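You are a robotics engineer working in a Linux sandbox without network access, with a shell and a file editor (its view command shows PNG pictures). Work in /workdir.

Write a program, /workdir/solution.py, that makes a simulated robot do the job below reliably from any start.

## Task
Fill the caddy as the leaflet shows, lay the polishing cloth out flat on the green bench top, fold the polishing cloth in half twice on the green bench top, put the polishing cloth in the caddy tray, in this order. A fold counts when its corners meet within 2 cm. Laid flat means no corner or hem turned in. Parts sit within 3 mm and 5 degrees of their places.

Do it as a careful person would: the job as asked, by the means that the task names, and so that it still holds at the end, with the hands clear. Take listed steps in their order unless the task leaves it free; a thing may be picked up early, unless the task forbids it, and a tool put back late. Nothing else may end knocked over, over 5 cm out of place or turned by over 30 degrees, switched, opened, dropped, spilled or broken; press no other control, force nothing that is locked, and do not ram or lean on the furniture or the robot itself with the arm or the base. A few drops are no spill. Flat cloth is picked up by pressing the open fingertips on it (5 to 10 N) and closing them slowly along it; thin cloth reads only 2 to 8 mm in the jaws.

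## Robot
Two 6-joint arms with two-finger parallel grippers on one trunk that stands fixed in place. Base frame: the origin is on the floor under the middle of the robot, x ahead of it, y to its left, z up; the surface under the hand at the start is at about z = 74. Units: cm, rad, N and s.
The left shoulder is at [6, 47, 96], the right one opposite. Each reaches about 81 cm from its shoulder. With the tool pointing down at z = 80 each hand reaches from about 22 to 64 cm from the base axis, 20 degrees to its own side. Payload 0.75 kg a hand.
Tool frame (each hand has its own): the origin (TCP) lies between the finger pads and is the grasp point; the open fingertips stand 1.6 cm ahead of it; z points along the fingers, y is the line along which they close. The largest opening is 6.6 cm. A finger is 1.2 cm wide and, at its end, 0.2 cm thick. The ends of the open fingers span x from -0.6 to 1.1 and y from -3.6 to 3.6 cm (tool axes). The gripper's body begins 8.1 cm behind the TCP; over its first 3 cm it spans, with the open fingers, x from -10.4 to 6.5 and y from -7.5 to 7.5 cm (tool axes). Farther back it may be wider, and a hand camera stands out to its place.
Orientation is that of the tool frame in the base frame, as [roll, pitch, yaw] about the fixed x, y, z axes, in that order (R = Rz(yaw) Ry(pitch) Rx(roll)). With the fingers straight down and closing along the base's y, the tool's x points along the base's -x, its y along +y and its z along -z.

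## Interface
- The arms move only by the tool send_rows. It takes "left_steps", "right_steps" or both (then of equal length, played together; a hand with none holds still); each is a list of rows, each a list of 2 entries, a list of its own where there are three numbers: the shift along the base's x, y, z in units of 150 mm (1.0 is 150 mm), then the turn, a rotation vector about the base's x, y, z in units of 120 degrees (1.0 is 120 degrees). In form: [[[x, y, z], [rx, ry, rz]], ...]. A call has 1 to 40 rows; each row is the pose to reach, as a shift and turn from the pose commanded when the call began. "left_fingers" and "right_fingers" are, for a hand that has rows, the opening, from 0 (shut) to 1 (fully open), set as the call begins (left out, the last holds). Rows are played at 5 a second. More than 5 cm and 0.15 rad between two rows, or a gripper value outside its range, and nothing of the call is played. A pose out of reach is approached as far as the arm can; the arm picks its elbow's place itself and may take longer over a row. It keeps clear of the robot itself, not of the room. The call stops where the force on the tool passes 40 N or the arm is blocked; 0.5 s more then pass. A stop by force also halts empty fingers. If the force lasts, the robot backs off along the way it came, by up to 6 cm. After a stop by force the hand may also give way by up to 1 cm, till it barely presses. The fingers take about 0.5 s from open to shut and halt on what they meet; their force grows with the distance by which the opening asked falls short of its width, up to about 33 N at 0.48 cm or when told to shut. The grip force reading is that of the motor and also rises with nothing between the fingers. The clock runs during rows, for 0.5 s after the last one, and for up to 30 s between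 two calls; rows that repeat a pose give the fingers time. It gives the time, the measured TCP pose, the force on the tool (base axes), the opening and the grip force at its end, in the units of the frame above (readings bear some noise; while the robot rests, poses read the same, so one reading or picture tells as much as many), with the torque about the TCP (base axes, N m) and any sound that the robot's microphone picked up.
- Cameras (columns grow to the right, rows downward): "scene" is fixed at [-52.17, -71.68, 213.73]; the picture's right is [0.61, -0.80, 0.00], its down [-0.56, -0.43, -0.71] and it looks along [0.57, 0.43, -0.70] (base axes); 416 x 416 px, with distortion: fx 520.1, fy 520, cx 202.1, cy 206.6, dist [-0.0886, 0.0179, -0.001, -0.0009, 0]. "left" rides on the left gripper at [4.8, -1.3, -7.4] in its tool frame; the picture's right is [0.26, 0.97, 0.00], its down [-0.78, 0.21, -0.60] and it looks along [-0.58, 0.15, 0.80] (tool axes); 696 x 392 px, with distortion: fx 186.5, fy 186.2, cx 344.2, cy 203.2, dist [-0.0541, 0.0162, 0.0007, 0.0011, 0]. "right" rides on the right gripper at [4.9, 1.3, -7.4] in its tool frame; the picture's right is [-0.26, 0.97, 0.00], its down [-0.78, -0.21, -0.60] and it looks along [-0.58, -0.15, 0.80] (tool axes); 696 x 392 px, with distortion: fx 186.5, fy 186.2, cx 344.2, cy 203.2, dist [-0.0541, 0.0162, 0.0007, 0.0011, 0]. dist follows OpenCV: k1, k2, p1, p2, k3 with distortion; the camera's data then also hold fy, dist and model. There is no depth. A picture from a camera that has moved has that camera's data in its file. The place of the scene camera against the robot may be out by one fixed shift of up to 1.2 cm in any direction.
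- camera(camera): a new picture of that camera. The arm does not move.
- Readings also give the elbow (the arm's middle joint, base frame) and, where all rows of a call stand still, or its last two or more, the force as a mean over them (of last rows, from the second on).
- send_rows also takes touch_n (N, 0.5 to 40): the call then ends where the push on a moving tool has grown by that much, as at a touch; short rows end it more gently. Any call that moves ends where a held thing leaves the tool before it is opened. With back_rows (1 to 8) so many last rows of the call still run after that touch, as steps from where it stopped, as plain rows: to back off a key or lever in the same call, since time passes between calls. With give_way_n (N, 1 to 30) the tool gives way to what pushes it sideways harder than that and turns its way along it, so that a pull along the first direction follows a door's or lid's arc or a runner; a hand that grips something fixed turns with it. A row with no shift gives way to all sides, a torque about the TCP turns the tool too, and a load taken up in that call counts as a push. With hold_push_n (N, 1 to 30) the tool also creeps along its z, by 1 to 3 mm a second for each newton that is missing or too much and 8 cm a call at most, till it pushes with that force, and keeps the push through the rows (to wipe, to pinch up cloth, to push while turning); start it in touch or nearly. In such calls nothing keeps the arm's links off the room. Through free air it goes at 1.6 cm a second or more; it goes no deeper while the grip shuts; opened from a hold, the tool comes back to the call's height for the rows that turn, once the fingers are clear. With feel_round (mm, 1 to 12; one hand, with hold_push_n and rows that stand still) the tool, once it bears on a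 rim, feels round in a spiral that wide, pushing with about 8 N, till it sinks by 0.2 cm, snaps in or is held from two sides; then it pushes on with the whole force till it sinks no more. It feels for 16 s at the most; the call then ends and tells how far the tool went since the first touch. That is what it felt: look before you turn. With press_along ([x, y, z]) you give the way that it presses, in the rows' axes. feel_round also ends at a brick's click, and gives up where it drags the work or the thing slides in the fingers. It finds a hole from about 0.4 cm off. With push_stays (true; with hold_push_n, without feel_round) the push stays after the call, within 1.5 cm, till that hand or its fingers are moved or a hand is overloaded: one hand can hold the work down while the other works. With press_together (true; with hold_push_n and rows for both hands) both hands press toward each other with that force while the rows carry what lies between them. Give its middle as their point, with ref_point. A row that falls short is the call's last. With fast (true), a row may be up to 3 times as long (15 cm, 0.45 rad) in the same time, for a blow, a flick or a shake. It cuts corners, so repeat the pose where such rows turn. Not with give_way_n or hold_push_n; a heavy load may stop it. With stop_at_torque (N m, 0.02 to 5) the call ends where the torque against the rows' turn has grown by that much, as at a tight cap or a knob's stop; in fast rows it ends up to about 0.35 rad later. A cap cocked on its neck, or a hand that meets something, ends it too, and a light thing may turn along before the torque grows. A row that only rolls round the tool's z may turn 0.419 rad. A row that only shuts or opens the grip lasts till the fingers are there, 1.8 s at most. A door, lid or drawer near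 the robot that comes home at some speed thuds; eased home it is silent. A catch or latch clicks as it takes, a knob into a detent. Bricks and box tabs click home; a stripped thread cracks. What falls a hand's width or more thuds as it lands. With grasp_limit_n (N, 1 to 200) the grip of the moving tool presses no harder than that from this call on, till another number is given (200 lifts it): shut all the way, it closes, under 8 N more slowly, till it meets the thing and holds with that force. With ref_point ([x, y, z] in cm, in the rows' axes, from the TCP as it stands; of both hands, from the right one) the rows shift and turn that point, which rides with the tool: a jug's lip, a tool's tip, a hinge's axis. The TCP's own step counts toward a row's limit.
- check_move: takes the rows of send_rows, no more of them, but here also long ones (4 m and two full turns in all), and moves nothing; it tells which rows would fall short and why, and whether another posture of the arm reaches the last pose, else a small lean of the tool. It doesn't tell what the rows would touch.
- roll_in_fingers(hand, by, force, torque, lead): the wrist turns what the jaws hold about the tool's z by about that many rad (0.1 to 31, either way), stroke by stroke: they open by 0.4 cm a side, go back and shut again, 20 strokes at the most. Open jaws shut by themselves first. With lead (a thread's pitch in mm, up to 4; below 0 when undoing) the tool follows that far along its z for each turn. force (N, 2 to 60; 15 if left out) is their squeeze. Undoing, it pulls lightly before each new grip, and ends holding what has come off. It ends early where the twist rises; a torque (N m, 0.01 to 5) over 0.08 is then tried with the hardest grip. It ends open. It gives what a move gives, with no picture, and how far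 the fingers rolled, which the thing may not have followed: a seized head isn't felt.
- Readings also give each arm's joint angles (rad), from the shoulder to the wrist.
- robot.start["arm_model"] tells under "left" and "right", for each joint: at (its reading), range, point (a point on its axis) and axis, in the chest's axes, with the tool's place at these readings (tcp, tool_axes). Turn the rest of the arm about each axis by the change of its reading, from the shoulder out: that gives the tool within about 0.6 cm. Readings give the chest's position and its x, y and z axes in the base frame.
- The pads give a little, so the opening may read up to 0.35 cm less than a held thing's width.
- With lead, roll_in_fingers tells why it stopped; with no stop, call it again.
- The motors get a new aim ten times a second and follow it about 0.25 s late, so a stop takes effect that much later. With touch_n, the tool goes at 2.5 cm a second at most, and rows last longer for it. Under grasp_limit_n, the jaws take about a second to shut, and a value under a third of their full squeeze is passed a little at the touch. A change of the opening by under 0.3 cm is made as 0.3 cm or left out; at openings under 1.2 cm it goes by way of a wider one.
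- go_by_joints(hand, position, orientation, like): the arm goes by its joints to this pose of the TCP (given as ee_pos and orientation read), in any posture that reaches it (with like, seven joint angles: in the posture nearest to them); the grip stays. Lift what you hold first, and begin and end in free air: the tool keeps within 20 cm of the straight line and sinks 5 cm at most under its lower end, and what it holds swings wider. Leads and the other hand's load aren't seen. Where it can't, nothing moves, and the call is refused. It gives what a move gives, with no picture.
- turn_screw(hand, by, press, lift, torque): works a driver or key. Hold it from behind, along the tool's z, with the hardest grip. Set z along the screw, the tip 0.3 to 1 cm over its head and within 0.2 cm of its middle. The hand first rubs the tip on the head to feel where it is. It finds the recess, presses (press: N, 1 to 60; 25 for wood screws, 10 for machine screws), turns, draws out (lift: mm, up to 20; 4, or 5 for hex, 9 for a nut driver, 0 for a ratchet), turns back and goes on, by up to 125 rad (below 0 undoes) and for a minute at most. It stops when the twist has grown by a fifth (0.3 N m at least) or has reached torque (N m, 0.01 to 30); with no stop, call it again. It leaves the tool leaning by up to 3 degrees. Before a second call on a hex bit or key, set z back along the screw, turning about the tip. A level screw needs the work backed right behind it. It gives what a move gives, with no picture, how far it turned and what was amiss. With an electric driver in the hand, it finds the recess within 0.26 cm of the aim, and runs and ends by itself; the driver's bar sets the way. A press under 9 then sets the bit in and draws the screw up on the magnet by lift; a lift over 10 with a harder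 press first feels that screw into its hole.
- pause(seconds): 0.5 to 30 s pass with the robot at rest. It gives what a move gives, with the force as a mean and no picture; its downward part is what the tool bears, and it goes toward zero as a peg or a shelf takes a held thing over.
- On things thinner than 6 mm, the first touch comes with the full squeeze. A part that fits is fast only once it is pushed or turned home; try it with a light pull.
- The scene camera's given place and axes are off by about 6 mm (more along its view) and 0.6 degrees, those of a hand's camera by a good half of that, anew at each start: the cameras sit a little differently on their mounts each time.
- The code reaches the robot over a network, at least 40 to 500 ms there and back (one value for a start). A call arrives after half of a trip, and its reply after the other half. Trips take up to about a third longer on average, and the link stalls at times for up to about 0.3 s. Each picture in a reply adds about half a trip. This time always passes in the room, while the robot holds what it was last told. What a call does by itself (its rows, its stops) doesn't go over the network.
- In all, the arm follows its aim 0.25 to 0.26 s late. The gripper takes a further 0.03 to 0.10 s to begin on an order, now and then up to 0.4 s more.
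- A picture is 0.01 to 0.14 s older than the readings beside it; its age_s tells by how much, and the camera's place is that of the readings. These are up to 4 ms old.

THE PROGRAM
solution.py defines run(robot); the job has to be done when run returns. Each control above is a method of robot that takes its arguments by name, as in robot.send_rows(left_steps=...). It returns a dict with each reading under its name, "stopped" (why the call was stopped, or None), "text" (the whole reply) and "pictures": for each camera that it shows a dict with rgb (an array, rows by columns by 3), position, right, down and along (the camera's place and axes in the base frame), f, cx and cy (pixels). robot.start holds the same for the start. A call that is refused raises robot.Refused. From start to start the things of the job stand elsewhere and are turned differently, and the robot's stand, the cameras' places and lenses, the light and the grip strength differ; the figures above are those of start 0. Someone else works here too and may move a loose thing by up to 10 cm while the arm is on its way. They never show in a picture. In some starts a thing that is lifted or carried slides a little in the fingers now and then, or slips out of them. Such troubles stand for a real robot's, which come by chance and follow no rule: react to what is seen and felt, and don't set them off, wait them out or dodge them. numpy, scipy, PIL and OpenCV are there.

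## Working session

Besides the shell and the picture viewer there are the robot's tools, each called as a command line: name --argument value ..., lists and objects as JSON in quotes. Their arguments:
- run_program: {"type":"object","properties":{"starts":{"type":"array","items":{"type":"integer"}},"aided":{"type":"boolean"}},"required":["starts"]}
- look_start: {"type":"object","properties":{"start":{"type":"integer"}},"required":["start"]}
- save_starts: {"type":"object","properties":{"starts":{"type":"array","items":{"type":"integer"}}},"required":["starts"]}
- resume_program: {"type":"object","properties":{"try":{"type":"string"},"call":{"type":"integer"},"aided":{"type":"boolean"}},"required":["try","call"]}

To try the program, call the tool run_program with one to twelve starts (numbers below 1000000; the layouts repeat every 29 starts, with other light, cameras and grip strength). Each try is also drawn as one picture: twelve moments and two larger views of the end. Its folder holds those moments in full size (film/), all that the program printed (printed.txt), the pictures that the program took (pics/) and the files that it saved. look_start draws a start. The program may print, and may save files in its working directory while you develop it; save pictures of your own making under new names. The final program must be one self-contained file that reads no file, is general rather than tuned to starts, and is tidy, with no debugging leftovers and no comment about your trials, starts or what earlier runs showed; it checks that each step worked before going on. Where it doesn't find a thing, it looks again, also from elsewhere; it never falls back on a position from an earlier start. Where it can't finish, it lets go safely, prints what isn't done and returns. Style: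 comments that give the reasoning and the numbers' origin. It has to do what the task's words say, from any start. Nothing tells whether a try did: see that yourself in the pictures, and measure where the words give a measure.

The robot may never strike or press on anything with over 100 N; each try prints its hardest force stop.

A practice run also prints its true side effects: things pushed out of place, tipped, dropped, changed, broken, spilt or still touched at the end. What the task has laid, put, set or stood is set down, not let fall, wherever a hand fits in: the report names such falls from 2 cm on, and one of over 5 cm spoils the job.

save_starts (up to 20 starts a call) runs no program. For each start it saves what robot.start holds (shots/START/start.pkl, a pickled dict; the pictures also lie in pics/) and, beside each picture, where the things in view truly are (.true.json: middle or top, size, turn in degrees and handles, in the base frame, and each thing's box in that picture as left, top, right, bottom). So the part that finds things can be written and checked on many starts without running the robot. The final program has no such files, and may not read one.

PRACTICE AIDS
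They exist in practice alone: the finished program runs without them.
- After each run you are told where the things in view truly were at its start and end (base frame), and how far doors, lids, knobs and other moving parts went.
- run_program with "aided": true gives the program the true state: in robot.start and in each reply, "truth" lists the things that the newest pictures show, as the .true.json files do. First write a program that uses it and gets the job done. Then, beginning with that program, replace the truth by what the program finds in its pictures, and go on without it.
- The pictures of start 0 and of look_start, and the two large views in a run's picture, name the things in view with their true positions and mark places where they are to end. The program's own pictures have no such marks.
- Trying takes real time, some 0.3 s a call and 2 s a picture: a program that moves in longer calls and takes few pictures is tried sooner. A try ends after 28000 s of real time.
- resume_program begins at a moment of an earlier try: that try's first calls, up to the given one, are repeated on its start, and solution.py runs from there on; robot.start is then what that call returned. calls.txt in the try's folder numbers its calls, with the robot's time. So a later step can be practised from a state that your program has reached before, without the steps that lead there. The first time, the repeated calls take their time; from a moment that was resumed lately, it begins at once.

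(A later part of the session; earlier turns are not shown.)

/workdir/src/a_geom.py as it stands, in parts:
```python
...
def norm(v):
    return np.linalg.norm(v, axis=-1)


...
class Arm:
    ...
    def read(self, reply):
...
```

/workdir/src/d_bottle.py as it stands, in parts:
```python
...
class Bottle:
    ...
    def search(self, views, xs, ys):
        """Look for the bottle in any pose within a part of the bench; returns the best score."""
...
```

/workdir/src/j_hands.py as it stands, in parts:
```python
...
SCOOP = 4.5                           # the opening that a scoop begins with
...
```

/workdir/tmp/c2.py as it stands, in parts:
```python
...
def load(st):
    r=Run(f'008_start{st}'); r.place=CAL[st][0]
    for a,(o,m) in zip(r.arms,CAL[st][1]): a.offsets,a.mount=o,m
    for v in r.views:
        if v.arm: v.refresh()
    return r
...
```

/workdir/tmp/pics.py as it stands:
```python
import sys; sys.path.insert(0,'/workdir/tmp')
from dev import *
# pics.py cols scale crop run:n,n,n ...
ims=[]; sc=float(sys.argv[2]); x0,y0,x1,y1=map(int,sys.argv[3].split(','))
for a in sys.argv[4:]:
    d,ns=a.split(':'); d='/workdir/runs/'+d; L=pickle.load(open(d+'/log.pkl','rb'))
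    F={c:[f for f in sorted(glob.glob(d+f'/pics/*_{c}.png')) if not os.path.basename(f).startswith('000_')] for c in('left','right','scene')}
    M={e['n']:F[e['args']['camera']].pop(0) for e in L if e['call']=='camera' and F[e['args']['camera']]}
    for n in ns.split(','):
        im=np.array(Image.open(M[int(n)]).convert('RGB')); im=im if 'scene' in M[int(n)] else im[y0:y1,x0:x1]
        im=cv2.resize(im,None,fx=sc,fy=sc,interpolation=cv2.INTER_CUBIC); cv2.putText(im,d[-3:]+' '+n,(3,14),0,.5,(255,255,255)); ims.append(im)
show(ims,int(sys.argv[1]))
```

```bash
cd /workdir; python3 - <<'E'
import glob,re,json,numpy as np
for d in sorted(glob.glob('runs/02[45]_start*')):
    L=open(d+'/log.txt').read().split('\n')
    for i,l in enumerate(L):
        if l.startswith('APEX'):
            T=lambda s: np.array(json.loads(re.search(r'T(\[\[.*?\]\])',s).group(1)))
            C=T(l); far=np.argsort(-C[:,0])[:2]
            blk=[]
            for m in L[i+1:]:
                blk.append(m)
                if m.startswith('LOOK'): break
            hov=[m for m in blk if 'hover' in m]; ups=[m for m in blk if m.startswith('  up')]; hang=[m for m in blk if m.startswith('  hang')]; pr=[m for m in blk if 'pressed' in m]; sh=[m for m in blk if m.startswith('  shut')]
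            if not hang or not blk[-1].startswith('LOOK'): print(d[-3:],'--',blk[-2][:60]); continue
            H=T(hang[0]); U=T(ups[-1])
            print(d[-3:],l.split()[1],'apex',C[far[0]],C[far[1]],'yaw',re.search(r'yaw (\[.*?\])',hov[-1]).group(1),'n',len(ups),'F',pr[-1].split()[-1],'shut',sh[-1].split(']')[1],'up',ups[-1].split()[1],'moved',np.round(np.linalg.norm((U-C)[far,:2],axis=1),1),'hang z',H[far,2],'area',blk[-1].split()[5])
E
```

```text
456 63 apex [ 45.6 -17.9   0.1] [ 37.7 -23.4   0.2] yaw [36.0, 0.0, -23.0] n 1 F 6.5]] shut , 0.26, 4.0 up [0.2] moved [2.  1.6] hang z [28.1 15.8] area 0.58
456 111 apex [ 47.  -20.    0.5] [ 41.1 -20.1   0.1] yaw [58.0, 0.0, 0.0] n 1 F 8.1]] shut , 0.33, 27.3 up [0.33] moved [2.3 1.3] hang z [27.2 29.6] area 0.45
456 159 apex [ 46.  -19.1   0.1] [31.1  4.3  3.2] yaw [54.0, 0.0, 0.0] n 1 F 10.2]] shut , 0.23, 4.5 up [0.23] moved [2.3 0.1] hang z [30.8 33.5] area 0.69
457 66 apex [ 52.6 -18.1   0.3] [ 49.  -17.3   0.2] yaw [73.0, 0.0, 0.0] n 1 F 10.2]] shut , 0.48, 14.2 up [0.32] moved [2.1 2.9] hang z [25.8 30.8] area 0.41
457 112 apex [ 43.8 -16.3   0.1] [ 43.3 -16.8   1.1] yaw [33.0, 0.0, -46.0] n 1 F 10.4]] shut , 0.34, 22.4 up [0.34] moved [0.2 1.5] hang z [28.1 29.4] area 0.41
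457 161 apex [ 44.7 -18.4   0.2] [ 44.7 -18.6   0.1] yaw [59.0, 0.0, 0.0] n 1 F 9.3]] shut , 0.26, 5.1 up [0.24] moved [0.2 0.4] hang z [ 7.  26.8] area 0.81
458 64 apex [ 41.9 -23.2   0.1] [ 38.7 -20.8   0.1] yaw [35.0, 0.0, 0.0] n 1 F 5.8]] shut , 0.37, 32.9 up [0.37] moved [3.5 1.8] hang z [28.3 30.8] area 0.46
458 124 apex [ 50.1 -17.5   1. ] [ 43.6 -17.7   0.1] yaw [68.0, 0.0, 0.0] n 1 F 9.7]] shut , 0.3, 5.4 up [0.3] moved [1.9 0.9] hang z [25.7  9.7] area 0.73
459 66 apex [ 44.2 -17.    0.1] [ 43.8 -17.2   0.1] yaw [59.0, 0.0, 0.0] n 1 F 12.0]] shut , 0.31, 4.3 up [0.18] moved [4.1 0.2] hang z [32.6  9.8] area 0.71
460 70 apex [ 48.  -18.1   0.1] [ 42.8 -16.    0.1] yaw [44.0, 0.0, -23.0] n 1 F 8.1]] shut , 0.79, 14.8 up [0.19] moved [2.5 0.7] hang z [26.4  8.1] area 0.84
461 62 apex [ 49.1 -18.1   0.5] [ 45.3 -19.3   0.3] yaw [68.0, 0.0, 0.0] n 1 F 10.0]] shut , 0.34, 26.3 up [0.32] moved [1.8 2.4] hang z [26.3 29.5] area 0.44
461 110 apex [ 44.3 -18.2   0.3] [ 43.7 -17.7   0.1] yaw [32.0, 0.0, -23.0] n 1 F 9.2]] shut , 0.23, 7.6 up [0.21] moved [2.2 0.6] hang z [31.4  8.3] area 0.74
462 62 apex [ 43.9 -23.8   0.1] [ 38.2 -23.2   0.1] yaw [51.0, 0.0, 0.0] n 1 F 10.9]] shut , 0.43, 30.1 up [0.41] moved [3.4 1.6] hang z [28.2 29.7] area 0.41
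462 121 apex [ 48.9 -18.7   0.3] [ 41.4 -21.1   0.1] yaw [55.0, 0.0, -23.0] n 1 F 11.3]] shut , 0.24, 3.1 up [0.24] moved [2.5 0.8] hang z [28.5 10.5] area 0.72
463 65 apex [ 49.3 -17.    0.4] [ 39.5 -24.1   0.2] yaw [53.0, 0.0, -23.0] n 1 F 9.9]] shut , 0.26, 3.2 up [0.26] moved [2.4 0.7] hang z [28.3 13.9] area 0.58
463 109 apex [ 42.3 -22.2   0.5] [ 33.7 -29.8   0.1] yaw [39.0, 0.0, 0.0] n 1 F 6.6]] shut , 0.22, 8.6 up [0.19] moved [3.6 0.7] hang z [26.5  4.3] area 0.76
464 70 apex [ 46.2 -19.7   0.1] [ 45.1 -16.7   0.3] yaw [35.0, 0.0, -23.0] n 2 F 10.7]] shut , 0.44, 5.3 up [0.21] moved [1.9 0.2] hang z [27.5  7.9] area 0.89
465 70 apex [ 47.5 -20.    0.1] [ 47.4 -15.5   0.5] yaw [57.0, 0.0, 0.0] n 1 F 9.4]] shut , 0.32, 4.9 up [0.26] moved [0.2 1.4] hang z [ 5.9 29.7] area 0.67
465 132 apex [ 46.1 -20.4   0.1] [ 42.8 -18.2   0.1] yaw [55.0, 0.0, 0.0] n 1 F 12.1]] shut , 0.14, 28.2 up [0.14] moved [4.1 0.5] hang z [30.1  8.7] area 0.79
466 63 apex [ 45.3 -21.5   0.1] [ 44.4 -15.6   0.2] yaw [51.0, 0.0, 0.0] n 1 F 8.6]] shut , 0.29, 6.3 up [0.24] moved [2.2 0.5] hang z [27.4  9.5] area 0.75
466 141 apex [ 46.3 -19.4   0.2] [ 39.7 -18.7   1.3] yaw [54.0, 0.0, 0.0] n 1 F 10.4]] shut , 0.48, 10.0 up [0.44] moved [3.  0.6] hang z [29.1 30.7] area 0.4
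467 64 apex [ 50.5 -19.    0.3] [ 47.  -17.5   0.1] yaw [67.0, 0.0, 0.0] n 1 F 13.1]] shut , 0.59, 3.7 up [0.23] moved [2.2 1.4] hang z [27.3 29.5] area 0.48
467 110 apex [ 46.6 -19.7   0.1] [ 41.3 -19.2   0.1] yaw [63.0, 0.0, 0.0] n 1 F 10.2]] shut , 0.9, 19.6 up [0.82] moved [0.7 1.1] hang z [29.5  8.7] area 0.83
468 65 apex [ 47.3 -17.5   0.2] [ 44.9 -17.5   0.4] yaw [44.0, 0.0, -46.0] n 1 F 10.0]] shut , 0.96, 28.7 up [0.36] moved [1.1 2.6] hang z [19.8 22.8] area 0.33
468 110 apex [ 47.3 -17.    1.6] [ 46.2 -17.8   0.8] yaw [44.0, 0.0, -46.0] n 2 F 9.3]] shut , 0.24, 5.2 up [0.24] moved [0.1 2.4] hang z [ 5.3 21.8] area 0.74
468 188 apex [ 47.1 -18.2   1.4] [ 38.6 -20.8   0.1] yaw [90.0, 0.0, 0.0] n 1 F 9.8]] shut , 0.28, 5.5 up [0.24] moved [2.1 0.6] hang z [20.7  6.2] area 0.67
469 64 apex [ 49.6 -16.2   0.1] [ 45.3 -21.9   0.1] yaw [44.0, 0.0, -46.0] n 1 F 9.7]] shut , 0.26, 3.6 up [0.26] moved [2.5 0.1] hang z [21.1  2.4] area 0.68
469 128 apex [ 47.3 -23.    0.1] [ 42.2 -14.9   1.1] yaw [90.0, 0.0, 0.0] n 1 F 8.9]] shut , 0.16, 26.9 up [0.16] moved [1.6 4.9] hang z [ 2.3 18.5] area 0.67
469 232 apex [ 49.9 -17.7   0.1] [ 46.1 -17.3   0.1] yaw [90.0, 0.0, 0.0] n 2 F 9.1]] shut , 0.42, 3.4 up [0.19] moved [3.9 1. ] hang z [20.1  4.7] area 0.69
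470 63 apex [ 49.4 -17.9   0.3] [ 46.5 -17.8   0.4] yaw [44.0, 0.0, -46.0] n 1 F 10.4]] shut , 0.16, 33.1 up [0.16] moved [0.1 1.7] hang z [ 3.1 23.2] area 0.92
471 64 apex [ 50.2 -16.7   0.1] [ 40.2 -20.4   0.1] yaw [44.0, 0.0, -46.0] n 1 F 8.7]] shut , 0.27, 3.8 up [0.2] moved [2.2 0.1] hang z [21.9  5. ] area 0.71
472 47 apex [ 47.7 -19.7   0.1] [ 40.6 -14.8   0.1] yaw [90.0, 0.0, 0.0] n 2 F 8.9]] shut , 0.42, 4.9 up [0.2] moved [3.1 1.2] hang z [18.2  8.8] area 0.68
473 73 apex [ 52.  -17.8   0.6] [ 45.2 -16.9   0.1] yaw [90.0, 0.0, 0.0] n 1 F 10.8]] shut , 0.38, 7.9 up [0.36] moved [2.4 1.9] hang z [20.3 26.6] area 0.42
473 155 apex [ 44.6 -16.1   0.8] [ 38.3 -22.7   0.2] yaw [21.0, 0.0, -69.0] n 2 F 10.2]] shut , 0.41, 3.4 up [0.17] moved [0.5 0.5] hang z [13.5  6.6] area 0.41
474 65 apex [ 51.3 -21.8   0.1] [ 44.3 -22.8   0.1] yaw [44.0, 0.0, -46.0] n 1 F 10.6]] shut , 0.77, 27.6 up [0.37] moved [1.7 2.9] hang z [22.4 27.6] area 0.39
474 127 apex [ 48.1 -22.8   0.1] [ 47.4 -18.4   0.1] yaw [90.0, 0.0, 0.0] n 1 F 10.5]] shut , 0.17, 3.9 up [0.06] moved [1.8 0. ] hang z [4.5 8. ] area 0.35
474 201 apex [ 48.6 -24.4   0.9] [ 44.4 -22.3   1.4] yaw [90.0, 0.0, 0.0] n 2 F 11.1]] shut , 0.23, 5.7 up [0.22] moved [2.5 2.4] hang z [19.5  5.4] area 0.67
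475 171 apex [ 43.5 -18.1   0.4] [ 42.3 -16.3   0.1] yaw [44.0, 0.0, -46.0] n 1 F 6.1]] shut , 0.23, 5.3 up [0.23] moved [2.1 0.1] hang z [26.1  6.4] area 0.81
476 65 apex [ 47.5 -19.7   0.1] [ 45.3 -16.6   0.1] yaw [90.0, 0.0, 0.0] n 1 F 10.1]] shut , 0.27, 5.1 up [0.25] moved [2.7 1. ] hang z [19.4  5.3] area 0.75
477 63 apex [ 47.1 -19.9   0.3] [ 44.2 -20.    0.1] yaw [90.0, 0.0, 0.0] n 1 F 7.6]] shut , 0.34, 7.4 up [0.32] moved [2.2 1.5] hang z [19.2 21.1] area 0.37
477 109 apex [ 48.3 -16.5   0.1] [ 45.3 -14.7   0.1] yaw [44.0, 0.0, -46.0] n 1 F 14.0]] shut , 0.24, 5.4 up [0.24] moved [0.9 0. ] hang z [22.1  8.5] area 0.69
478 49 apex [ 46.1 -19.9   0.2] [ 38.3 -15.8   0.1] yaw [90.0, 0.0, 0.0] n 3 F 7.7]] shut , 0.2, 23.6 up [0.2] moved [2.6 3.2] hang z [20.3  7.7] area 0.73
478 193 apex [ 43.7 -17.7   0.1] [ 43.7 -23.1   0.1] yaw [90.0, 0.0, 0.0] n 1 F 9.5]] shut , 0.23, 8.5 up [0.23] moved [0.9 3.1] hang z [ 4.8 22.9] area 0.78
479 70 apex [ 50.9 -17.1   0.3] [45.2 -9.3  0.2] yaw [44.0, 0.0, -46.0] n 1 F 10.6]] shut , 0.24, 33.0 up [0.24] moved [3.6 1.6] hang z [25.8 30. ] area 0.4
479 117 apex [ 46.5 -14.5   0.8] [ 45.7 -14.7   0.1] yaw [21.0, 0.0, -69.0] n 3 F 9.4]] shut , 0.26, 5.0 up [0.24] moved [1.4 0. ] hang z [21.7  7.5] area 0.68
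479 199 apex [ 46.1 -19.1   0.1] [ 41.9 -18.4   0.1] yaw [90.0, 0.0, 0.0] n 1 F 10.1]] shut , 0.31, 4.0 up [0.15] moved [3.5 0.7] hang z [20.7  5.3] area 0.78
```

```bash
cd /workdir
grep -E "HANG|grip|heap|TROUBLE" runs/025_start475/log.txt | head -16 | cut -c1-250; echo; grep -E "HANG|grip|heap|TROUBLE" runs/025_start473/log.txt | tail -16 | cut -c1-250; python3 - <<'E'
import pickle
L=pickle.load(open('/workdir/runs/025_start478/log.pkl','rb'))
for e in L:
    if e.get('stopped'): print(e['n'],e['time_s'],e['stopped'][:200],e['left_ee_pos'],e['right_ee_pos'],list(e['args']))
E
```

```text
LOOK heap 21 54.2 1 0.29 [19.68, 13.09, 22.37, 17.3] 4.92 T[[38.3,-31.4,0.1],[39.1,-41.0,1.0],[54.3,-32.0,0.1],[46.9,-23.8,1.5]] open 0.29 top 80.7
  heap c2 [2.3, -2.1]
HANG left 36 88.8 33.07 [35.73, 2.54, 97.2] T[[35.8,2.1,23.1],[41.8,-5.1,30.3],[37.5,2.1,54.4],[31.2,0.8,36.7]] open 0.1 top 131.2
  grip left 41 -12.0 [35.73, 2.29, 98.34] [-0.04, -0.19, -0.46] 0.14 c0 in tool [1.1, -0.1, -0.2]
HANG right 54 127.6 41.83 [30.18, -4.85, 89.2] T[[35.7,1.2,58.1],[30.1,-1.8,27.8],[30.0,-5.0,14.9],[35.9,5.8,29.2]] open 0.11 top 132.1
  grip right 59 12.0 [31.0, -3.97, 90.24] [-0.05, -0.02, -0.56] 0.0 c2 in tool [1.5, -0.0, -1.1]
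HANG right 67 148.9 42.03 [30.11, -4.33, 89.2] T[[35.6,1.4,58.4],[30.1,-1.5,28.0],[29.8,-4.5,15.0],[36.0,5.9,29.5]] open 0.1 top 132.4
  grip right 72 12.0 [30.75, -3.86, 90.22] [0.04, -0.12, -0.58] 0.0 c2 in tool [1.5, -0.0, -0.9]
HANG right 80 170.0 41.79 [30.08, -4.22, 89.6] T[[35.6,1.5,58.5],[29.9,-1.3,28.2],[29.7,-4.2,15.1],[35.8,6.0,29.6]] open 0.1 top 132.5
  grip right 85 12.0 [30.72, -3.51, 90.61] [0.04, -0.08, -0.59] 0.0 c2 in tool [1.6, -0.0, -0.9]
HANG right 93 191.3 41.9 [30.05, -4.18, 89.6] T[[35.5,1.5,58.6],[29.9,-1.3,28.3],[29.7,-4.2,15.2],[35.7,6.1,29.7]] open 0.1 top 132.6
  grip right 98 12.0 [30.77, -3.46, 90.59] [-0.01, 0.01, -0.61] 0.0 c2 in tool [1.6, -0.0, -0.9]
HANG right 106 212.4 42.0 [30.02, -4.12, 89.6] T[[35.5,1.6,58.7],[29.9,-1.2,28.3],[29.7,-4.1,15.3],[35.7,6.1,29.8]] open 0.1 top 132.7
  grip right 111 12.0 [30.57, -3.37, 90.58] [-0.02, -0.01, -0.62] 0.0 c2 in tool [1.6, -0.0, -0.8]
TROUBLE two opposite corners were not found
  heap c2 [3.7, -2.5]

HANG right 143 342.3 39.46 [35.35, -6.35, 92.4] T[[37.0,1.7,58.5],[37.2,-5.4,31.4],[36.3,-6.1,17.9],[31.3,5.7,35.2]] open 0.11 top 133.2
  grip right 148 102.0 [34.83, -6.19, 93.6] [0.06, 0.02, -0.4] 0.1 c2 in tool [1.5, -0.5, -0.8]
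  heap c2 [4.1, 0.6]
HANG left 196 469.4 31.64 [34.95, 3.63, 97.6] T[[43.2,1.6,25.3],[42.2,-6.1,44.9],[42.5,0.5,44.4],[33.1,-3.8,26.6]] open 0.11 top 130.3
  grip left 201 -102.0 [35.61, 3.21, 98.76] [0.16, -0.12, -0.44] 0.0 c3 in tool [-2.1, -1.0, 7.2]
HANG left 209 493.0 31.14 [34.98, 3.78, 98.0] T[[43.2,1.8,25.2],[42.3,-6.0,44.7],[42.5,0.6,44.2],[33.2,-3.6,26.5]] open 0.11 top 130.2
  grip left 214 -102.0 [35.67, 3.3, 99.25] [0.17, -0.19, -0.35] 0.0 c3 in tool [-1.4, -1.2, 7.2]
HANG left 222 517.0 31.46 [35.0, 3.84, 97.6] T[[43.2,1.8,25.1],[42.3,-6.0,44.7],[42.6,0.6,44.2],[33.2,-3.6,26.5]] open 0.11 top 130.1
  grip left 227 -102.0 [35.64, 3.46, 98.86] [0.22, 0.0, -0.34] 0.0 c3 in tool [-1.9, -0.9, 7.4]
HANG left 235 540.7 31.44 [35.0, 3.86, 97.6] T[[43.2,1.8,25.1],[42.3,-5.9,44.7],[42.6,0.7,44.2],[33.3,-3.6,26.4]] open 0.11 top 130.1
  grip left 240 -102.0 [35.71, 3.44, 98.73] [0.19, -0.03, -0.47] 0.0 c3 in tool [-1.9, -1.0, 7.4]
HANG left 248 564.6 31.45 [34.98, 3.87, 97.6] T[[43.2,1.8,25.1],[42.3,-5.9,44.7],[42.6,0.7,44.2],[33.3,-3.6,26.4]] open 0.11 top 130.1
  grip left 253 -102.0 [35.66, 3.37, 98.82] [0.15, -0.04, -0.38] 0.0 c3 in tool [-1.8, -0.9, 7.3]
HANG left 261 588.4 31.44 [34.98, 3.88, 97.6] T[[43.2,1.8,25.1],[42.3,-5.9,44.6],[42.6,0.7,44.2],[33.3,-3.6,26.4]] open 0.11 top 130.1
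  grip left 266 -102.0 [35.74, 3.45, 98.8] [0.19, -0.05, -0.4] 0.0 c3 in tool [-1.8, -0.9, 7.4]
TROUBLE two opposite corners were not found
64 174.6 stopped in row 4 (right hand): the held thing left the tool; the commanded pose is now the measured one [30.99, 3.47, 78.83] [38.03, -19.18, 76.93] ['right_steps']
103 264.4 stopped in row 25 (left hand): the held thing left the tool; the commanded pose is now the measured one [34.04, 1.53, 83.34] [33.86, -26.42, 83.29] ['left_steps', 'right_steps']
126 320.6 stopped in row 5 (left hand): the held thing left the tool; the commanded pose is now the measured one [32.42, -2.65, 76.3] [37.72, -8.96, 111.18] ['left_steps']
157 388.0 stopped in row 12 (left hand): the held thing left the tool; the commanded pose is now the measured one [30.59, -1.19, 90.09] [30.15, -26.97, 89.24] ['left_steps', 'right_steps']
219 557.3 stopped in row 5 (left hand): the held thing left the tool; the commanded pose is now the measured one [29.44, -3.63, 76.43] [23.9, -38.23, 116.28] ['left_steps']
237 586.2 stopped in row 1 (right hand): the force on the tool passed its limit at 61 N (the readings are from after the stop); the commanded pose is now the measured one [29.46, -3.91, 76.65] [29.61, -28.48, 76.04] ['hold_push_n', 'press_along', 'right_steps', 'right_fingers']
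247 600.5 stopped in row 1 (right hand): the force on the tool passed its limit at 57 N (the readings are from after the stop); the commanded pose is now the measured one [29.48, -3.91, 76.64] [29.89, -28.51, 76.01] ['hold_push_n', 'press_along', 'right_steps', 'right_fingers']
260 630.4 stopped in row 27 (left hand): the held thing left the tool; the commanded pose is now the measured one [32.41, 1.48, 81.28] [32.36, -25.85, 81.64] ['left_steps', 'right_steps']
```

```bash
cd /workdir; cat old/l_fold_v4.py | sed -n 1,75p; for s in runs/025_start*; do grep -E "^HANG|  grip" $s/log.txt | awk '{ if ($1=="HANG") printf "%s:%s ", substr($2,1,1), $5; else printf "[%s] ", $11 }'; echo; done
```

```text
# ---------------------------------------------------------------- folding the cloth

class Folding(Spreading):
    """Folds the spread cloth twice and lays it in the tray; no corner is touched or creased."""

    def sighted(self, pinch, outline, ends):
        """The pinch, moved to where the hand's own camera shows its side of the cloth to be."""
        if not np.isfinite(self.rate(pinch)):
            raise Trouble(f"the {pinch.arm.name} hand can't reach the cloth's middle")
        view = self.hover(pinch, 8)
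        shifts, fits = zip(*(outline.shift_in(view, end, 13.0) for end in ends))
        if min(fits) < 0.5:
            raise Trouble("the cloth is not where it was")
        line = unit(ends[1] - ends[0])
        aside = outline.shift_in(view, pinch.tip, 6.0)[0] @ pinch.inward
        say("  sighted", pinch.arm.name, self.rig.robot.n, shifts[0][:2], shifts[1][:2], aside, fits, pinch.spot, np.degrees(pinch.tilt))
        return pinch.moved(pinch.tip + line * (np.mean(shifts, axis=0) @ line) + pinch.inward * aside)

    def fold_once(self, outline):
        """Pinch the cloth up by the middles of its side hems, and lay it down turned, as a strip along x.

        Its halves hang side by side and are drawn out on each other.
        """
        corners, opening = outline.quadrangle()[0], 4.5
        middles = [far + unit(near - far) * SIDE / 2 for near, far in (corners[[0, 3]], corners[[1, 2]])]
        line, pinches = unit(middles[1] - middles[0]), []
        for i, arm in enumerate(self.rig.arms):
            inward = line * arm.side
            pinch = Pinch(arm, middles[i], inward, middles[i] + inward * 1.4, heading(line), opening)
            pinches.append(self.sighted(pinch, outline, corners[[i, 3 - i]]))
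        if not self.pinch_up(*pinches):
            raise Trouble("the cloth's sides couldn't be pinched up")
        length, span = (SIDE - opening) / 2, norm(pinches[1].spot - pinches[0].spot)
        if STRIP[0] == "x":
            way, yaws, ends = toward(90), (0, 0), [np.array([28.5 + along, min(self.edge + 1, 0.5) - length - 0.5, BENCH_Z]) for along in (0, span)]
            self.near = self.spot(43, 9, 0)
        else:
            way, yaws, ends = AHEAD, (0, 0), [self.spot(29.2, 2.5 + across, 0) for across in (0, span)]
            self.near = self.spot(35, 18, 0)
        self.lay([glide(end, way, length, 3) + [end + 0.9 * UP] for end in ends], yaws)
        self.release({arm: -3 * way for arm in self.rig.arms})

    def scoop_side(self, arm, outline, side, dip):
        """Scoop up the middle of the cloth's near side; return that pinch and the way to the far side."""
        corners = np.roll(outline.quadrangle()[0], -side, 0)
        near, far = corners[:2].mean(0), corners[2:].mean(0)
        square = np.cross(UP, unit(corners[1] - corners[0]))
        spot = near + square * (np.cos(dip) * SCOOP / 2 - 0.7)
        pinch = self.best_of(arm, near, square, [(spot, square, 0)], SCOOP, dip)
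        return self.take(pinch, outline, 11.0), far - near

    def fold_again(self, outline):
        """The right hand leads the strip's near end over onto its far end."""
        arm = self.right
        pinch, strip = self.scoop_side(arm, outline, int(STRIP[0] == "y"), 0.17)
        way, radius = unit(strip), norm(strip) / 2 - BITE - 0.15
        # A flat arc leaves the lower half where it lies. The hand leans only about the edge that
        # it holds, so that this edge stays level.
        lean = -0.05 if STRIP[0] == "y" else 0.3
        poses = []
        for share in np.linspace(0, 1, 10)[1:]:
            spot = pinch.hold + way * radius * (1 - np.cos(np.pi * share)) + UP * (0.9 + 0.8 * radius * np.sin(np.pi * share))
            poses.append(pinch.reaching(spot, pinch.dip + (lean - pinch.dip) * share))
        self.rig.move(arm, *poses, speed=9, hold=1)
        say("  over", arm.pose[0] - poses[-1][0], arm.width, true_cloth(self))
        if not self.holds(arm):
            raise Trouble("the cloth has slipped out")
        opened, brushed, away = (pinch.reaching(spot + way * along + UP * up, lean)
                                 for along, up in ((1, 0.3), (1 + BRUSH[0], 0.6), (BRUSH[0], 6)))
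        self.rig.move(arm, opened, opening=2.4, speed=6, hold=2)
        say("  open", true_cloth(self))
        self.rig.move(arm, brushed, away, speed=7)
        self.near = pinch.tip + 0.75 * strip
l:28.37 [0.16] r:40.49 [0.16] l:40.95 [0.12] l:35.87 [0.12] 
l:33.5 [0.16] r:38.27 [0.19] l:35.48 [0.19] l:32.09 [0.13] r:39.06 [0.16] 
l:29.47 [0.18] r:38.86 [0.15] 
l:32.52 [0.2] r:38.9 [0.2] 
l:36.12 [0.16] 
l:26.61 l:25.38 [0.19] r:38.32 [0.17] l:33.52 [0.17] r:39.46 [0.1] l:31.64 [0.0] l:31.14 [0.0] l:31.46 [0.0] l:31.44 [0.0] l:31.45 [0.0] l:31.44 [0.0] 
l:32.17 [0.19] r:38.78 [0.17] l:34.95 [0.14] r:39.56 [0.17] l:34.35 [0.1] r:40.77 [0.15] 
l:33.07 [0.14] r:41.83 [0.0] r:42.03 [0.0] r:41.79 [0.0] r:41.9 [0.0] r:42.0 [0.0] l:23.7 l:21.64 [0.23] r:39.65 [0.14] 
l:29.56 [0.17] r:39.61 [0.17] 
l:29.37 [0.16] r:39.54 [0.18] l:41.19 [0.12] 
l:36.71 [0.17] l:36.78 [0.17] 
l:23.98 l:23.35 [0.17] r:36.3 [0.12] l:41.78 [0.14] l:37.74 [0.14] 
```

```bash
cd /workdir; python3 tmp/pics.py 4 1.0 130,40,560,300 025_start470:169,179,187 025_start475:204,213,224 025_start472:84,94; grep -A22 "^FLAT" runs/025_start470/log.txt | cut -c1-150; python3 - <<'E'
import pickle,numpy as np
L=pickle.load(open('/workdir/runs/025_start470/log.pkl','rb'))
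for e in L[168:197]:
    if e['call']=='send_rows': print(e['n'],e['time_s'],e['left_ee_pos'],e['left_force'],e['left_gripper_width'],e['left_grip_force'],e['args'].get('hold_push_n'),e['args'].get('left_fingers'),len(e['args']['left_steps']), e['text'][:150].replace('\n',' | '))
E
```

```text
FLAT True [['scoop', 3.6, 0.8, 1.0, 0.17]]
  near [[0.51, 'c0 [-0.7, -0.1]', -42], [1.34, 'c3 [-0.8, -0.4]', 41]] 31.04
  turn -86.89 [27.3, 26.84] [2.97, 28.22]
  hover left 169 [0.6, 0.2] 0.949999988079071 yaw [48.0, 0.0, -0.0] c0 [-0.1, 0.1]
   level [0.06]
   level [-0.49]
   level [-0.32]
   level [-0.32]
  pressed [[[0.23, -0.12, -0.1], 7.2]]
  shut [[[0.04, -0.12, -0.12], 0.0, 25.8]]
  up [0.0] 409.1 T[[27.9,1.5,0.1],[58.3,2.9,0.1],[59.4,-27.8,0.1],[29.0,-28.5,0.2]] open 0.96 top 75.4
  hover left 179 [0.8, 0.2] 0.8600000143051147 yaw [48.0, 0.0, -0.0] c0 [-0.2, 0.2]
   level [0.23]
   level [0.23]
  pressed [[[0.04, -0.13, -0.12], 13.1]]
  shut [[[-0.12, -0.3, -0.12], 0.0, 1.8]]
  up [0.0] 425.2 T[[28.0,1.4,0.1],[58.3,2.9,0.1],[59.4,-27.8,0.1],[29.0,-28.5,0.2]] open 0.96 top 75.4
  hover left 187 [0.8, -0.0] 0.8600000143051147 yaw [48.0, 0.0, -0.0] c0 [-0.3, 0.1]
   level [-0.32]
   level [-1.05]
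   level [-0.58]
   level [0.03]
  pressed [[[-0.01, -0.03, -0.14], 8.0]]
170 397.0 [31.01, -0.98, 77.0] [-0.1, -1.6, 2.7] 4.0 0.1 None None 6 time_s: 397.0 | left_ee_pos: [31.01, -0.98, 77.0] | left_orientation: [-3.121, 0.021, -2.253] | left_force: [-0.1, -1.6, 2.7] | left_wrist_torque: [0.19, 0.09
171 398.7 [31.19, -1.03, 75.69] [-2.3, 3.3, 2.6] 4.0 0.1 None None 5 time_s: 398.7 | left_ee_pos: [31.19, -1.03, 75.69] | left_orientation: [-3.128, 0.019, -2.264] | left_force: [-2.3, 3.3, 2.6] | left_wrist_torque: [0.16, -0.0
172 400.8 [31.33, -1.22, 75.59] [-1.2, 0.3, 11.9] 4.0 1.7 7 0.6060606060606061 4 time_s: 400.8 | left_ee_pos: [31.33, -1.22, 75.59] | left_orientation: [-3.119, 0.011, -2.264] | left_force: [-1.2, 0.3, 11.9] | left_mean force: [-1.77, 3.36
173 402.1 [31.29, -1.18, 75.59] [-2.4, 3.4, 8.2] 3.94 0.1 7 0.6060606060606061 3 time_s: 402.1 | left_ee_pos: [31.29, -1.18, 75.59] | left_orientation: [-3.122, 0.012, -2.264] | left_force: [-2.4, 3.4, 8.2] | left_mean force: [-0.85, 1.21,
174 403.3 [31.3, -1.19, 75.59] [0.9, -0.3, 9.9] 3.96 0.1 7 0.6060606060606061 3 time_s: 403.3 | left_ee_pos: [31.3, -1.19, 75.59] | left_orientation: [-3.122, 0.012, -2.264] | left_force: [0.9, -0.3, 9.9] | left_mean force: [1.12, -1.92, 
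175 404.6 [31.27, -1.13, 75.61] [-1.8, 3.1, 7.2] 3.93 0.1 7 0.6060606060606061 3 time_s: 404.6 | left_ee_pos: [31.27, -1.13, 75.61] | left_orientation: [-3.124, 0.012, -2.255] | left_force: [-1.8, 3.1, 7.2] | left_mean force: [-1.55, 4.12,
176 407.1 [31.09, -1.12, 75.59] [-0.8, 1.8, 9.2] 0.0 25.8 7 0.0 4 time_s: 407.1 | left_ee_pos: [31.09, -1.12, 75.59] | left_orientation: [-3.131, 0.014, -2.257] | left_force: [-0.8, 1.8, 9.2] | left_mean force: [-0.63, 0.77,
177 409.1 [30.79, -0.56, 76.49] [0.9, -3.7, -0.2] 0.0 26.0 None None 5 time_s: 409.1 | left_ee_pos: [30.79, -0.56, 76.49] | left_orientation: [3.129, 0.025, -2.258] | left_force: [0.9, -3.7, -0.2] | left_wrist_torque: [0.2, 0.05,
178 410.8 [31.04, -0.91, 80.93] [1.8, -2.6, -4.8] 4.0 0.0 None 0.6060606060606061 5 time_s: 410.8 | left_ee_pos: [31.04, -0.91, 80.93] | left_orientation: [-3.138, 0.024, -2.257] | left_force: [1.8, -2.6, -4.8] | left_mean force: [1.64, -2.62
180 412.9 [31.14, -0.63, 76.53] [-0.6, -0.8, 3.2] 4.0 0.0 None None 6 time_s: 412.9 | left_ee_pos: [31.14, -0.63, 76.53] | left_orientation: [-3.135, 0.024, -2.256] | left_force: [-0.6, -0.8, 3.2] | left_wrist_torque: [0.15, 0.1
181 414.1 [31.32, -1.05, 76.85] [-3.6, 7.3, 1.3] 4.0 0.0 None None 2 time_s: 414.1 | left_ee_pos: [31.32, -1.05, 76.85] | left_orientation: [-3.126, 0.021, -2.264] | left_force: [-3.6, 7.3, 1.3] | left_wrist_torque: [0.08, 0.02
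182 415.7 [31.25, -1.12, 75.83] [-0.8, 1.2, 3.5] 4.0 0.0 None None 5 time_s: 415.7 | left_ee_pos: [31.25, -1.12, 75.83] | left_orientation: [-3.121, 0.016, -2.257] | left_force: [-0.8, 1.2, 3.5] | left_wrist_torque: [0.16, 0.04
183 417.2 [31.28, -1.14, 75.59] [-4.4, 9.3, 13.1] 4.05 1.6 7 0.6060606060606061 4 time_s: 417.2 | left_ee_pos: [31.28, -1.14, 75.59] | left_orientation: [-3.121, 0.016, -2.257] | left_force: [-4.4, 9.3, 13.1] | left_mean force: [-3.5, 7.5, 
184 423.5 [31.12, -1.31, 75.6] [-5.5, 8.8, 9.5] 0.0 1.8 7 0.0 4 time_s: 423.5 | left_ee_pos: [31.12, -1.31, 75.6] | left_orientation: [-3.119, 0.016, -2.255] | left_force: [-5.5, 8.8, 9.5] | left_mean force: [-4.99, 9.52, 
185 425.2 [31.21, -0.72, 76.58] [1.3, -2.8, -4.2] 0.0 0.1 None None 5 time_s: 425.2 | left_ee_pos: [31.21, -0.72, 76.58] | left_orientation: [-3.14, 0.023, -2.258] | left_force: [1.3, -2.8, -4.2] | left_wrist_torque: [-0.2, -0.1
186 426.9 [31.35, -0.94, 81.55] [0.1, -0.4, -3.7] 4.0 0.0 None 0.6060606060606061 5 time_s: 426.9 | left_ee_pos: [31.35, -0.94, 81.55] | left_orientation: [-3.135, 0.024, -2.257] | left_force: [0.1, -0.4, -3.7] | left_mean force: [0.24, -0.03
188 429.0 [31.2, -1.11, 77.08] [-2.0, 4.6, 2.0] 4.0 0.1 None None 6 time_s: 429.0 | left_ee_pos: [31.2, -1.11, 77.08] | left_orientation: [-3.122, 0.021, -2.262] | left_force: [-2.0, 4.6, 2.0] | left_wrist_torque: [0.21, 0.0, 
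189 430.7 [31.15, -1.12, 75.62] [-5.3, 8.9, 3.3] 4.0 0.2 None None 5 time_s: 430.7 | left_ee_pos: [31.15, -1.12, 75.62] | left_orientation: [-3.131, 0.021, -2.257] | left_force: [-5.3, 8.9, 3.3] | left_wrist_torque: [0.09, -0.0
190 432.7 [31.32, -1.38, 75.6] [-1.9, 6.1, 10.6] 3.98 0.5 7 0.6060606060606061 4 time_s: 432.7 | left_ee_pos: [31.32, -1.38, 75.6] | left_orientation: [-3.119, 0.01, -2.252] | left_force: [-1.9, 6.1, 10.6] | left_mean force: [-2.65, 4.76, 
191 434.0 [31.25, -1.26, 75.58] [-1.7, 5.9, 7.3] 3.93 0.0 7 0.6060606060606061 3 time_s: 434.0 | left_ee_pos: [31.25, -1.26, 75.58] | left_orientation: [-3.127, 0.014, -2.252] | left_force: [-1.7, 5.9, 7.3] | left_mean force: [-2.36, 5.06,
192 435.3 [31.24, -1.23, 75.57] [-0.7, 1.7, 8.0] 3.98 0.3 7 0.6060606060606061 3 time_s: 435.3 | left_ee_pos: [31.24, -1.23, 75.57] | left_orientation: [-3.138, 0.009, -2.251] | left_force: [-0.7, 1.7, 8.0] | left_mean force: [-1.82, 4.58,
193 441.6 [31.14, -1.18, 75.59] [1.2, -3.4, 10.4] 0.16 4.4 7 0.0 4 time_s: 441.6 | left_ee_pos: [31.14, -1.18, 75.59] | left_orientation: [3.14, 0.009, -2.251] | left_force: [1.2, -3.4, 10.4] | left_mean force: [1.71, -3.38, 
194 443.6 [30.94, -0.74, 76.45] [1.4, -3.8, 0.3] 0.03 0.0 None None 5 time_s: 443.6 | left_ee_pos: [30.94, -0.74, 76.45] | left_orientation: [3.131, 0.03, -2.257] | left_force: [1.4, -3.8, 0.3] | left_wrist_torque: [0.18, 0.0, 0
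195 445.2 [30.94, -0.66, 76.46] [0.2, -1.4, 0.8] 4.04 0.0 None 0.6060606060606061 3 time_s: 445.2 | left_ee_pos: [30.94, -0.66, 76.46] | left_orientation: [3.128, 0.031, -2.259] | left_force: [0.2, -1.4, 0.8] | left_mean force: [0.07, 0.29, 0
196 447.5 [30.97, -0.71, 89.59] [0.2, -0.1, -4.6] 4.04 0.1 None None 8 time_s: 447.5 | left_ee_pos: [30.97, -0.71, 89.59] | left_orientation: [3.114, 0.04, -2.251] | left_force: [0.2, -0.1, -4.6] | left_wrist_torque: [-0.15, -0.0
197 452.2 [36.23, 55.11, 101.35] [6.8, 1.3, 1.6] 4.04 0.1 None None 20 time_s: 452.2 | left_ee_pos: [36.23, 55.11, 101.35] | left_orientation: [3.14, -0.021, -2.834] | left_force: [6.8, 1.3, 1.6] | left_mean force: [6.66, 1.62, 2
```

View /workdir/tmp/v.png

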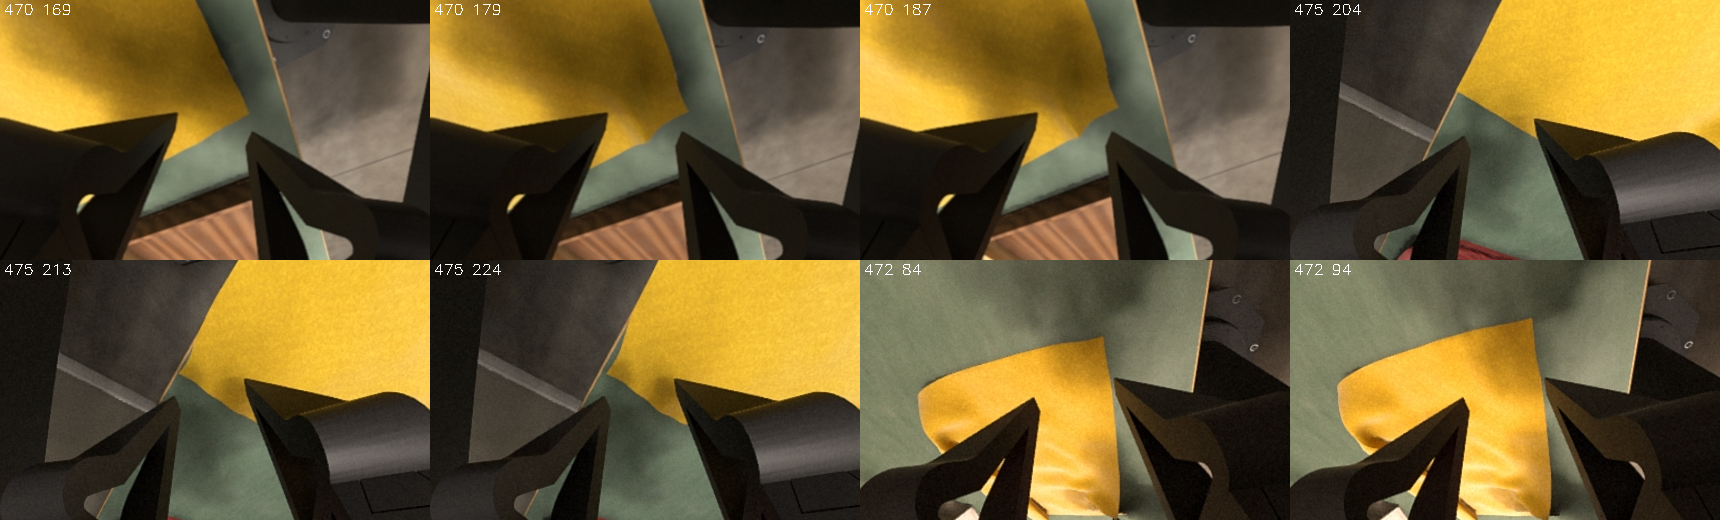

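```bash
cd /workdir; python3 - <<'E'
import glob,re,collections
S=collections.defaultdict(list)
for d in sorted(glob.glob('runs/02[45]_start*')):
    kind=None; hand=''; seq=None
    for l in open(d+'/log.txt'):
        if l.startswith('  heap'): kind='heap'; hand='r'
        elif l.startswith('APEX'): kind='apex'
        elif l.startswith('  near'): kind='flat'
        elif l.startswith('  turn'): kind='turn'
        elif l.startswith('LOOK fold'): kind='fold'
        elif l.startswith('  sighted'): kind='f1'; hand='b'
        elif l.startswith('  hover'): hand=l.split()[1][0]
        elif l.startswith('  pressed'): z=float(l.split(']')[0].split(',')[2])
        elif l.startswith('  up'):
            w=float(l.split('[')[1].split(']')[0].split(',')[0]); S[d[5:8],kind,hand].append(f'{w:.2f}'[1:] if w>.03 else f'MISS{d[-3:]}({z})')
for k,v in sorted(S.items()): print(k,' '.join(v))
E
```

```text
('024', 'apex', 'r') .20 .33 .23 .32 .34 .24 .37 .30 .18 .19 .32 .21 .41 .24 .26 .19 MISS464(0.2) .21 .26 .14 .24 .44 .23 .82
('024', 'f1', 'b') .23
('024', 'flat', 'l') .23 .05 .34 .26 .25 .43 .26 .27
('024', 'flat', 'r') .26 .21 MISS460(0.21) .17 .26 .25 .30 .26 .23
('024', 'fold', 'l') .32
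('024', 'fold', 'r') .25
('024', 'heap', 'r') .33 .23 .26 .50 .14 .24 .37 .15 .26 .38 .32 .21 .16 .32 .54 .18 .65 .23 .23 .30 .20 .39 .27
('025', 'apex', 'r') .36 MISS468(0.11) .24 .24 .26 .16 MISS469(0.05) .19 .16 .20 MISS472(0.14) .20 .36 MISS473(0.42) .17 .37 .06 MISS474(0.08) .22 .23 .25 .32 .24 MISS478(0.25) MISS478(0.25) .20 .23 .24 MISS479(0.25) MISS479(0.28) .24 .15
('025', 'f1', 'b') .23 .28 .23 .26
('025', 'flat', 'l') .11 .23 .15 .13 MISS476(0.13) MISS476(0.12) MISS476(0.12) MISS476(0.1) MISS476(0.09) .27 MISS477(0.05) .11 .13 MISS478(-0.05) .13
('025', 'flat', 'r') .09 .23 MISS472(-0.01) MISS472(0.04) MISS472(0.0) .14 .13 .16 .13 .67 .67 .79
('025', 'fold', 'l') .20 .21 .20
('025', 'fold', 'r') .23 .22 .24 .26
('025', 'heap', 'r') .40 .16 .36 .35 .22 .35 .34 .23 .18 .53 .12 .34 .43 .29 .24 .24 .32 .74 .67 .33 .20 .26 .30 .46 .09 .26
('025', 'turn', 'l') .26 .23 MISS470(-0.1) MISS470(-0.12) MISS470(-0.14) .23 .27 .29 .26 MISS472(-0.03) MISS472(-0.0) .19 .23 .25 MISS476(0.06) MISS476(0.05) .21 .18 MISS477(0.08) MISS477(0.09) .20 MISS478(-0.03) MISS478(-0.02) .26
('025', 'turn', 'r') .19 MISS470(0.16) MISS470(0.18) .21 .24 MISS471(0.21) MISS471(0.26) .31 .23 MISS472(0.01) MISS472(0.01) .16 .21 MISS475(0.17) MISS475(0.18) MISS475(0.18) MISS476(0.09) MISS476(0.17) .27 .27 .32 .18 .20
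```

```bash
cd /workdir; cat tmp/k1.py | head -40; cat tmp/dev.py
```

```text
import sys; sys.path.insert(0,'tmp')
from dev import *
def loadrun(d):
    r=Run(d,from_pic=False); cal=pickle.load(open(f'/workdir/runs/{d}/cal.pkl','rb'))
    for a,(o,m) in zip(r.arms,cal[0]): a.offsets,a.mount=o,m
    for c,a in zip(('left','right'),r.arms):
        pass
    S=Scene(r.arms,cal[1]); S.board,S.leaflet,S.front=cal[2:]
    for v in r.views:
        if v.arm: v.refresh()
    return r,S
if __name__=='__main__':
    r,S=loadrun('011_start95'); V=[v for v in r.views if v.name=='left'][:10]
    b=S.bottles[4]
    for v in V:
        u=v.project(np.array([[37.1,47,75.8],[37.1,50,75.8]]))
        if sample(v.free,u).min()>.5: print(v.n,u.round().tolist(),sample(v.hue,u),sample(v.sat,u),sample(v.val,u),sample(v.rgb,u)[0],sample(b.maps(v),u)[:,0])
    print(b.search(V,np.arange(20,80,.9),S.caddy[1]+np.arange(-16,45,.9)),b.at(4.75),b.axis,b.shows_in(V))
    b.base,b.axis=np.array([37.1,44,75.4]),np.array([0,1.,0]); print(b.refine(V),b.at(4.75),b.shows_in(V),[b.shows_in([v]) for v in V])
import sys,pickle,json,glob,os,time
import numpy as np, cv2
from PIL import Image
np.set_printoptions(suppress=True,precision=2,linewidth=220)
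for _f in sorted(glob.glob('/workdir/src/[a-z]_*.py')): exec(compile(open(_f).read(),_f,'exec'))
D=np.radians
def say(*a): print(*a)
def loadpic(f):
    d=json.load(open(f[:-4]+'.json')); d['rgb']=np.array(Image.open(f).convert('RGB')); return d
def show(ims,cols,f='/workdir/tmp/v.png'):
    ims=[np.clip(i,0,255).astype(np.uint8) for i in ims]
    H=max(i.shape[0] for i in ims); W=max(i.shape[1] for i in ims); rows=(len(ims)+cols-1)//cols
    G=np.zeros((rows*H,cols*W,3),np.uint8)
    for k,i in enumerate(ims):
        if i.ndim==2: i=np.dstack([i]*3)
        G[k//cols*H:k//cols*H+i.shape[0],k%cols*W:k%cols*W+i.shape[1]]=i
    Image.fromarray(G).save(f)
START0=pickle.load(open('/workdir/shots/0/start.pkl','rb'))
class Run:
    """a logged run: arms, and views with the joint angles taken from the picture's own pose"""
    def __init__(s,d,from_pic=True):
        d=d if '/' in d else '/workdir/runs/'+d
        s.log=pickle.load(open(d+'/log.pkl','rb')); s.arms=[Arm(n,START0) for n in('left','right')]
        for a in s.arms: a.eye=(np.array([4.865,-1.295*a.side,-7.39]),a.eye[1])
        s.views=[]; F={c:[f for f in sorted(glob.glob(d+f'/pics/*_{c}.png')) if not os.path.basename(f).startswith('000_')] for c in('left','right','scene')}; last=None; s.truth={}
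        s.first={c:loadpic(d+f'/pics/000_{c}.png') for c in F if os.path.exists(d+f'/pics/000_{c}.png')}
        for e in s.log:
            for t in e.get('truth') or []: s.truth[t['name']]=t
            if e['call']!='camera':
                if 'left_ee_pos' in e: last=e
                continue
            c=e['args']['camera']
            if not F[c]: continue
            f=F[c].pop(0); pic=loadpic(f); a={'left':s.arms[0],'right':s.arms[1]}.get(c)
            if a and last:
                a.read(last)
                if from_pic:
                    p,R=given_pose(pic); R=R@a.eye[1].T; a.q=a.inverse((p-R@a.eye[0],R),a.q)
            v=View(pic,a); v.name=c; v.file=f; v.n=e['n']; v.truth=dict(s.truth); s.views.append(v)
    def T(s,k): return next(t for n,t in s.truth.items() if k in n and 'goal' not in n)
```

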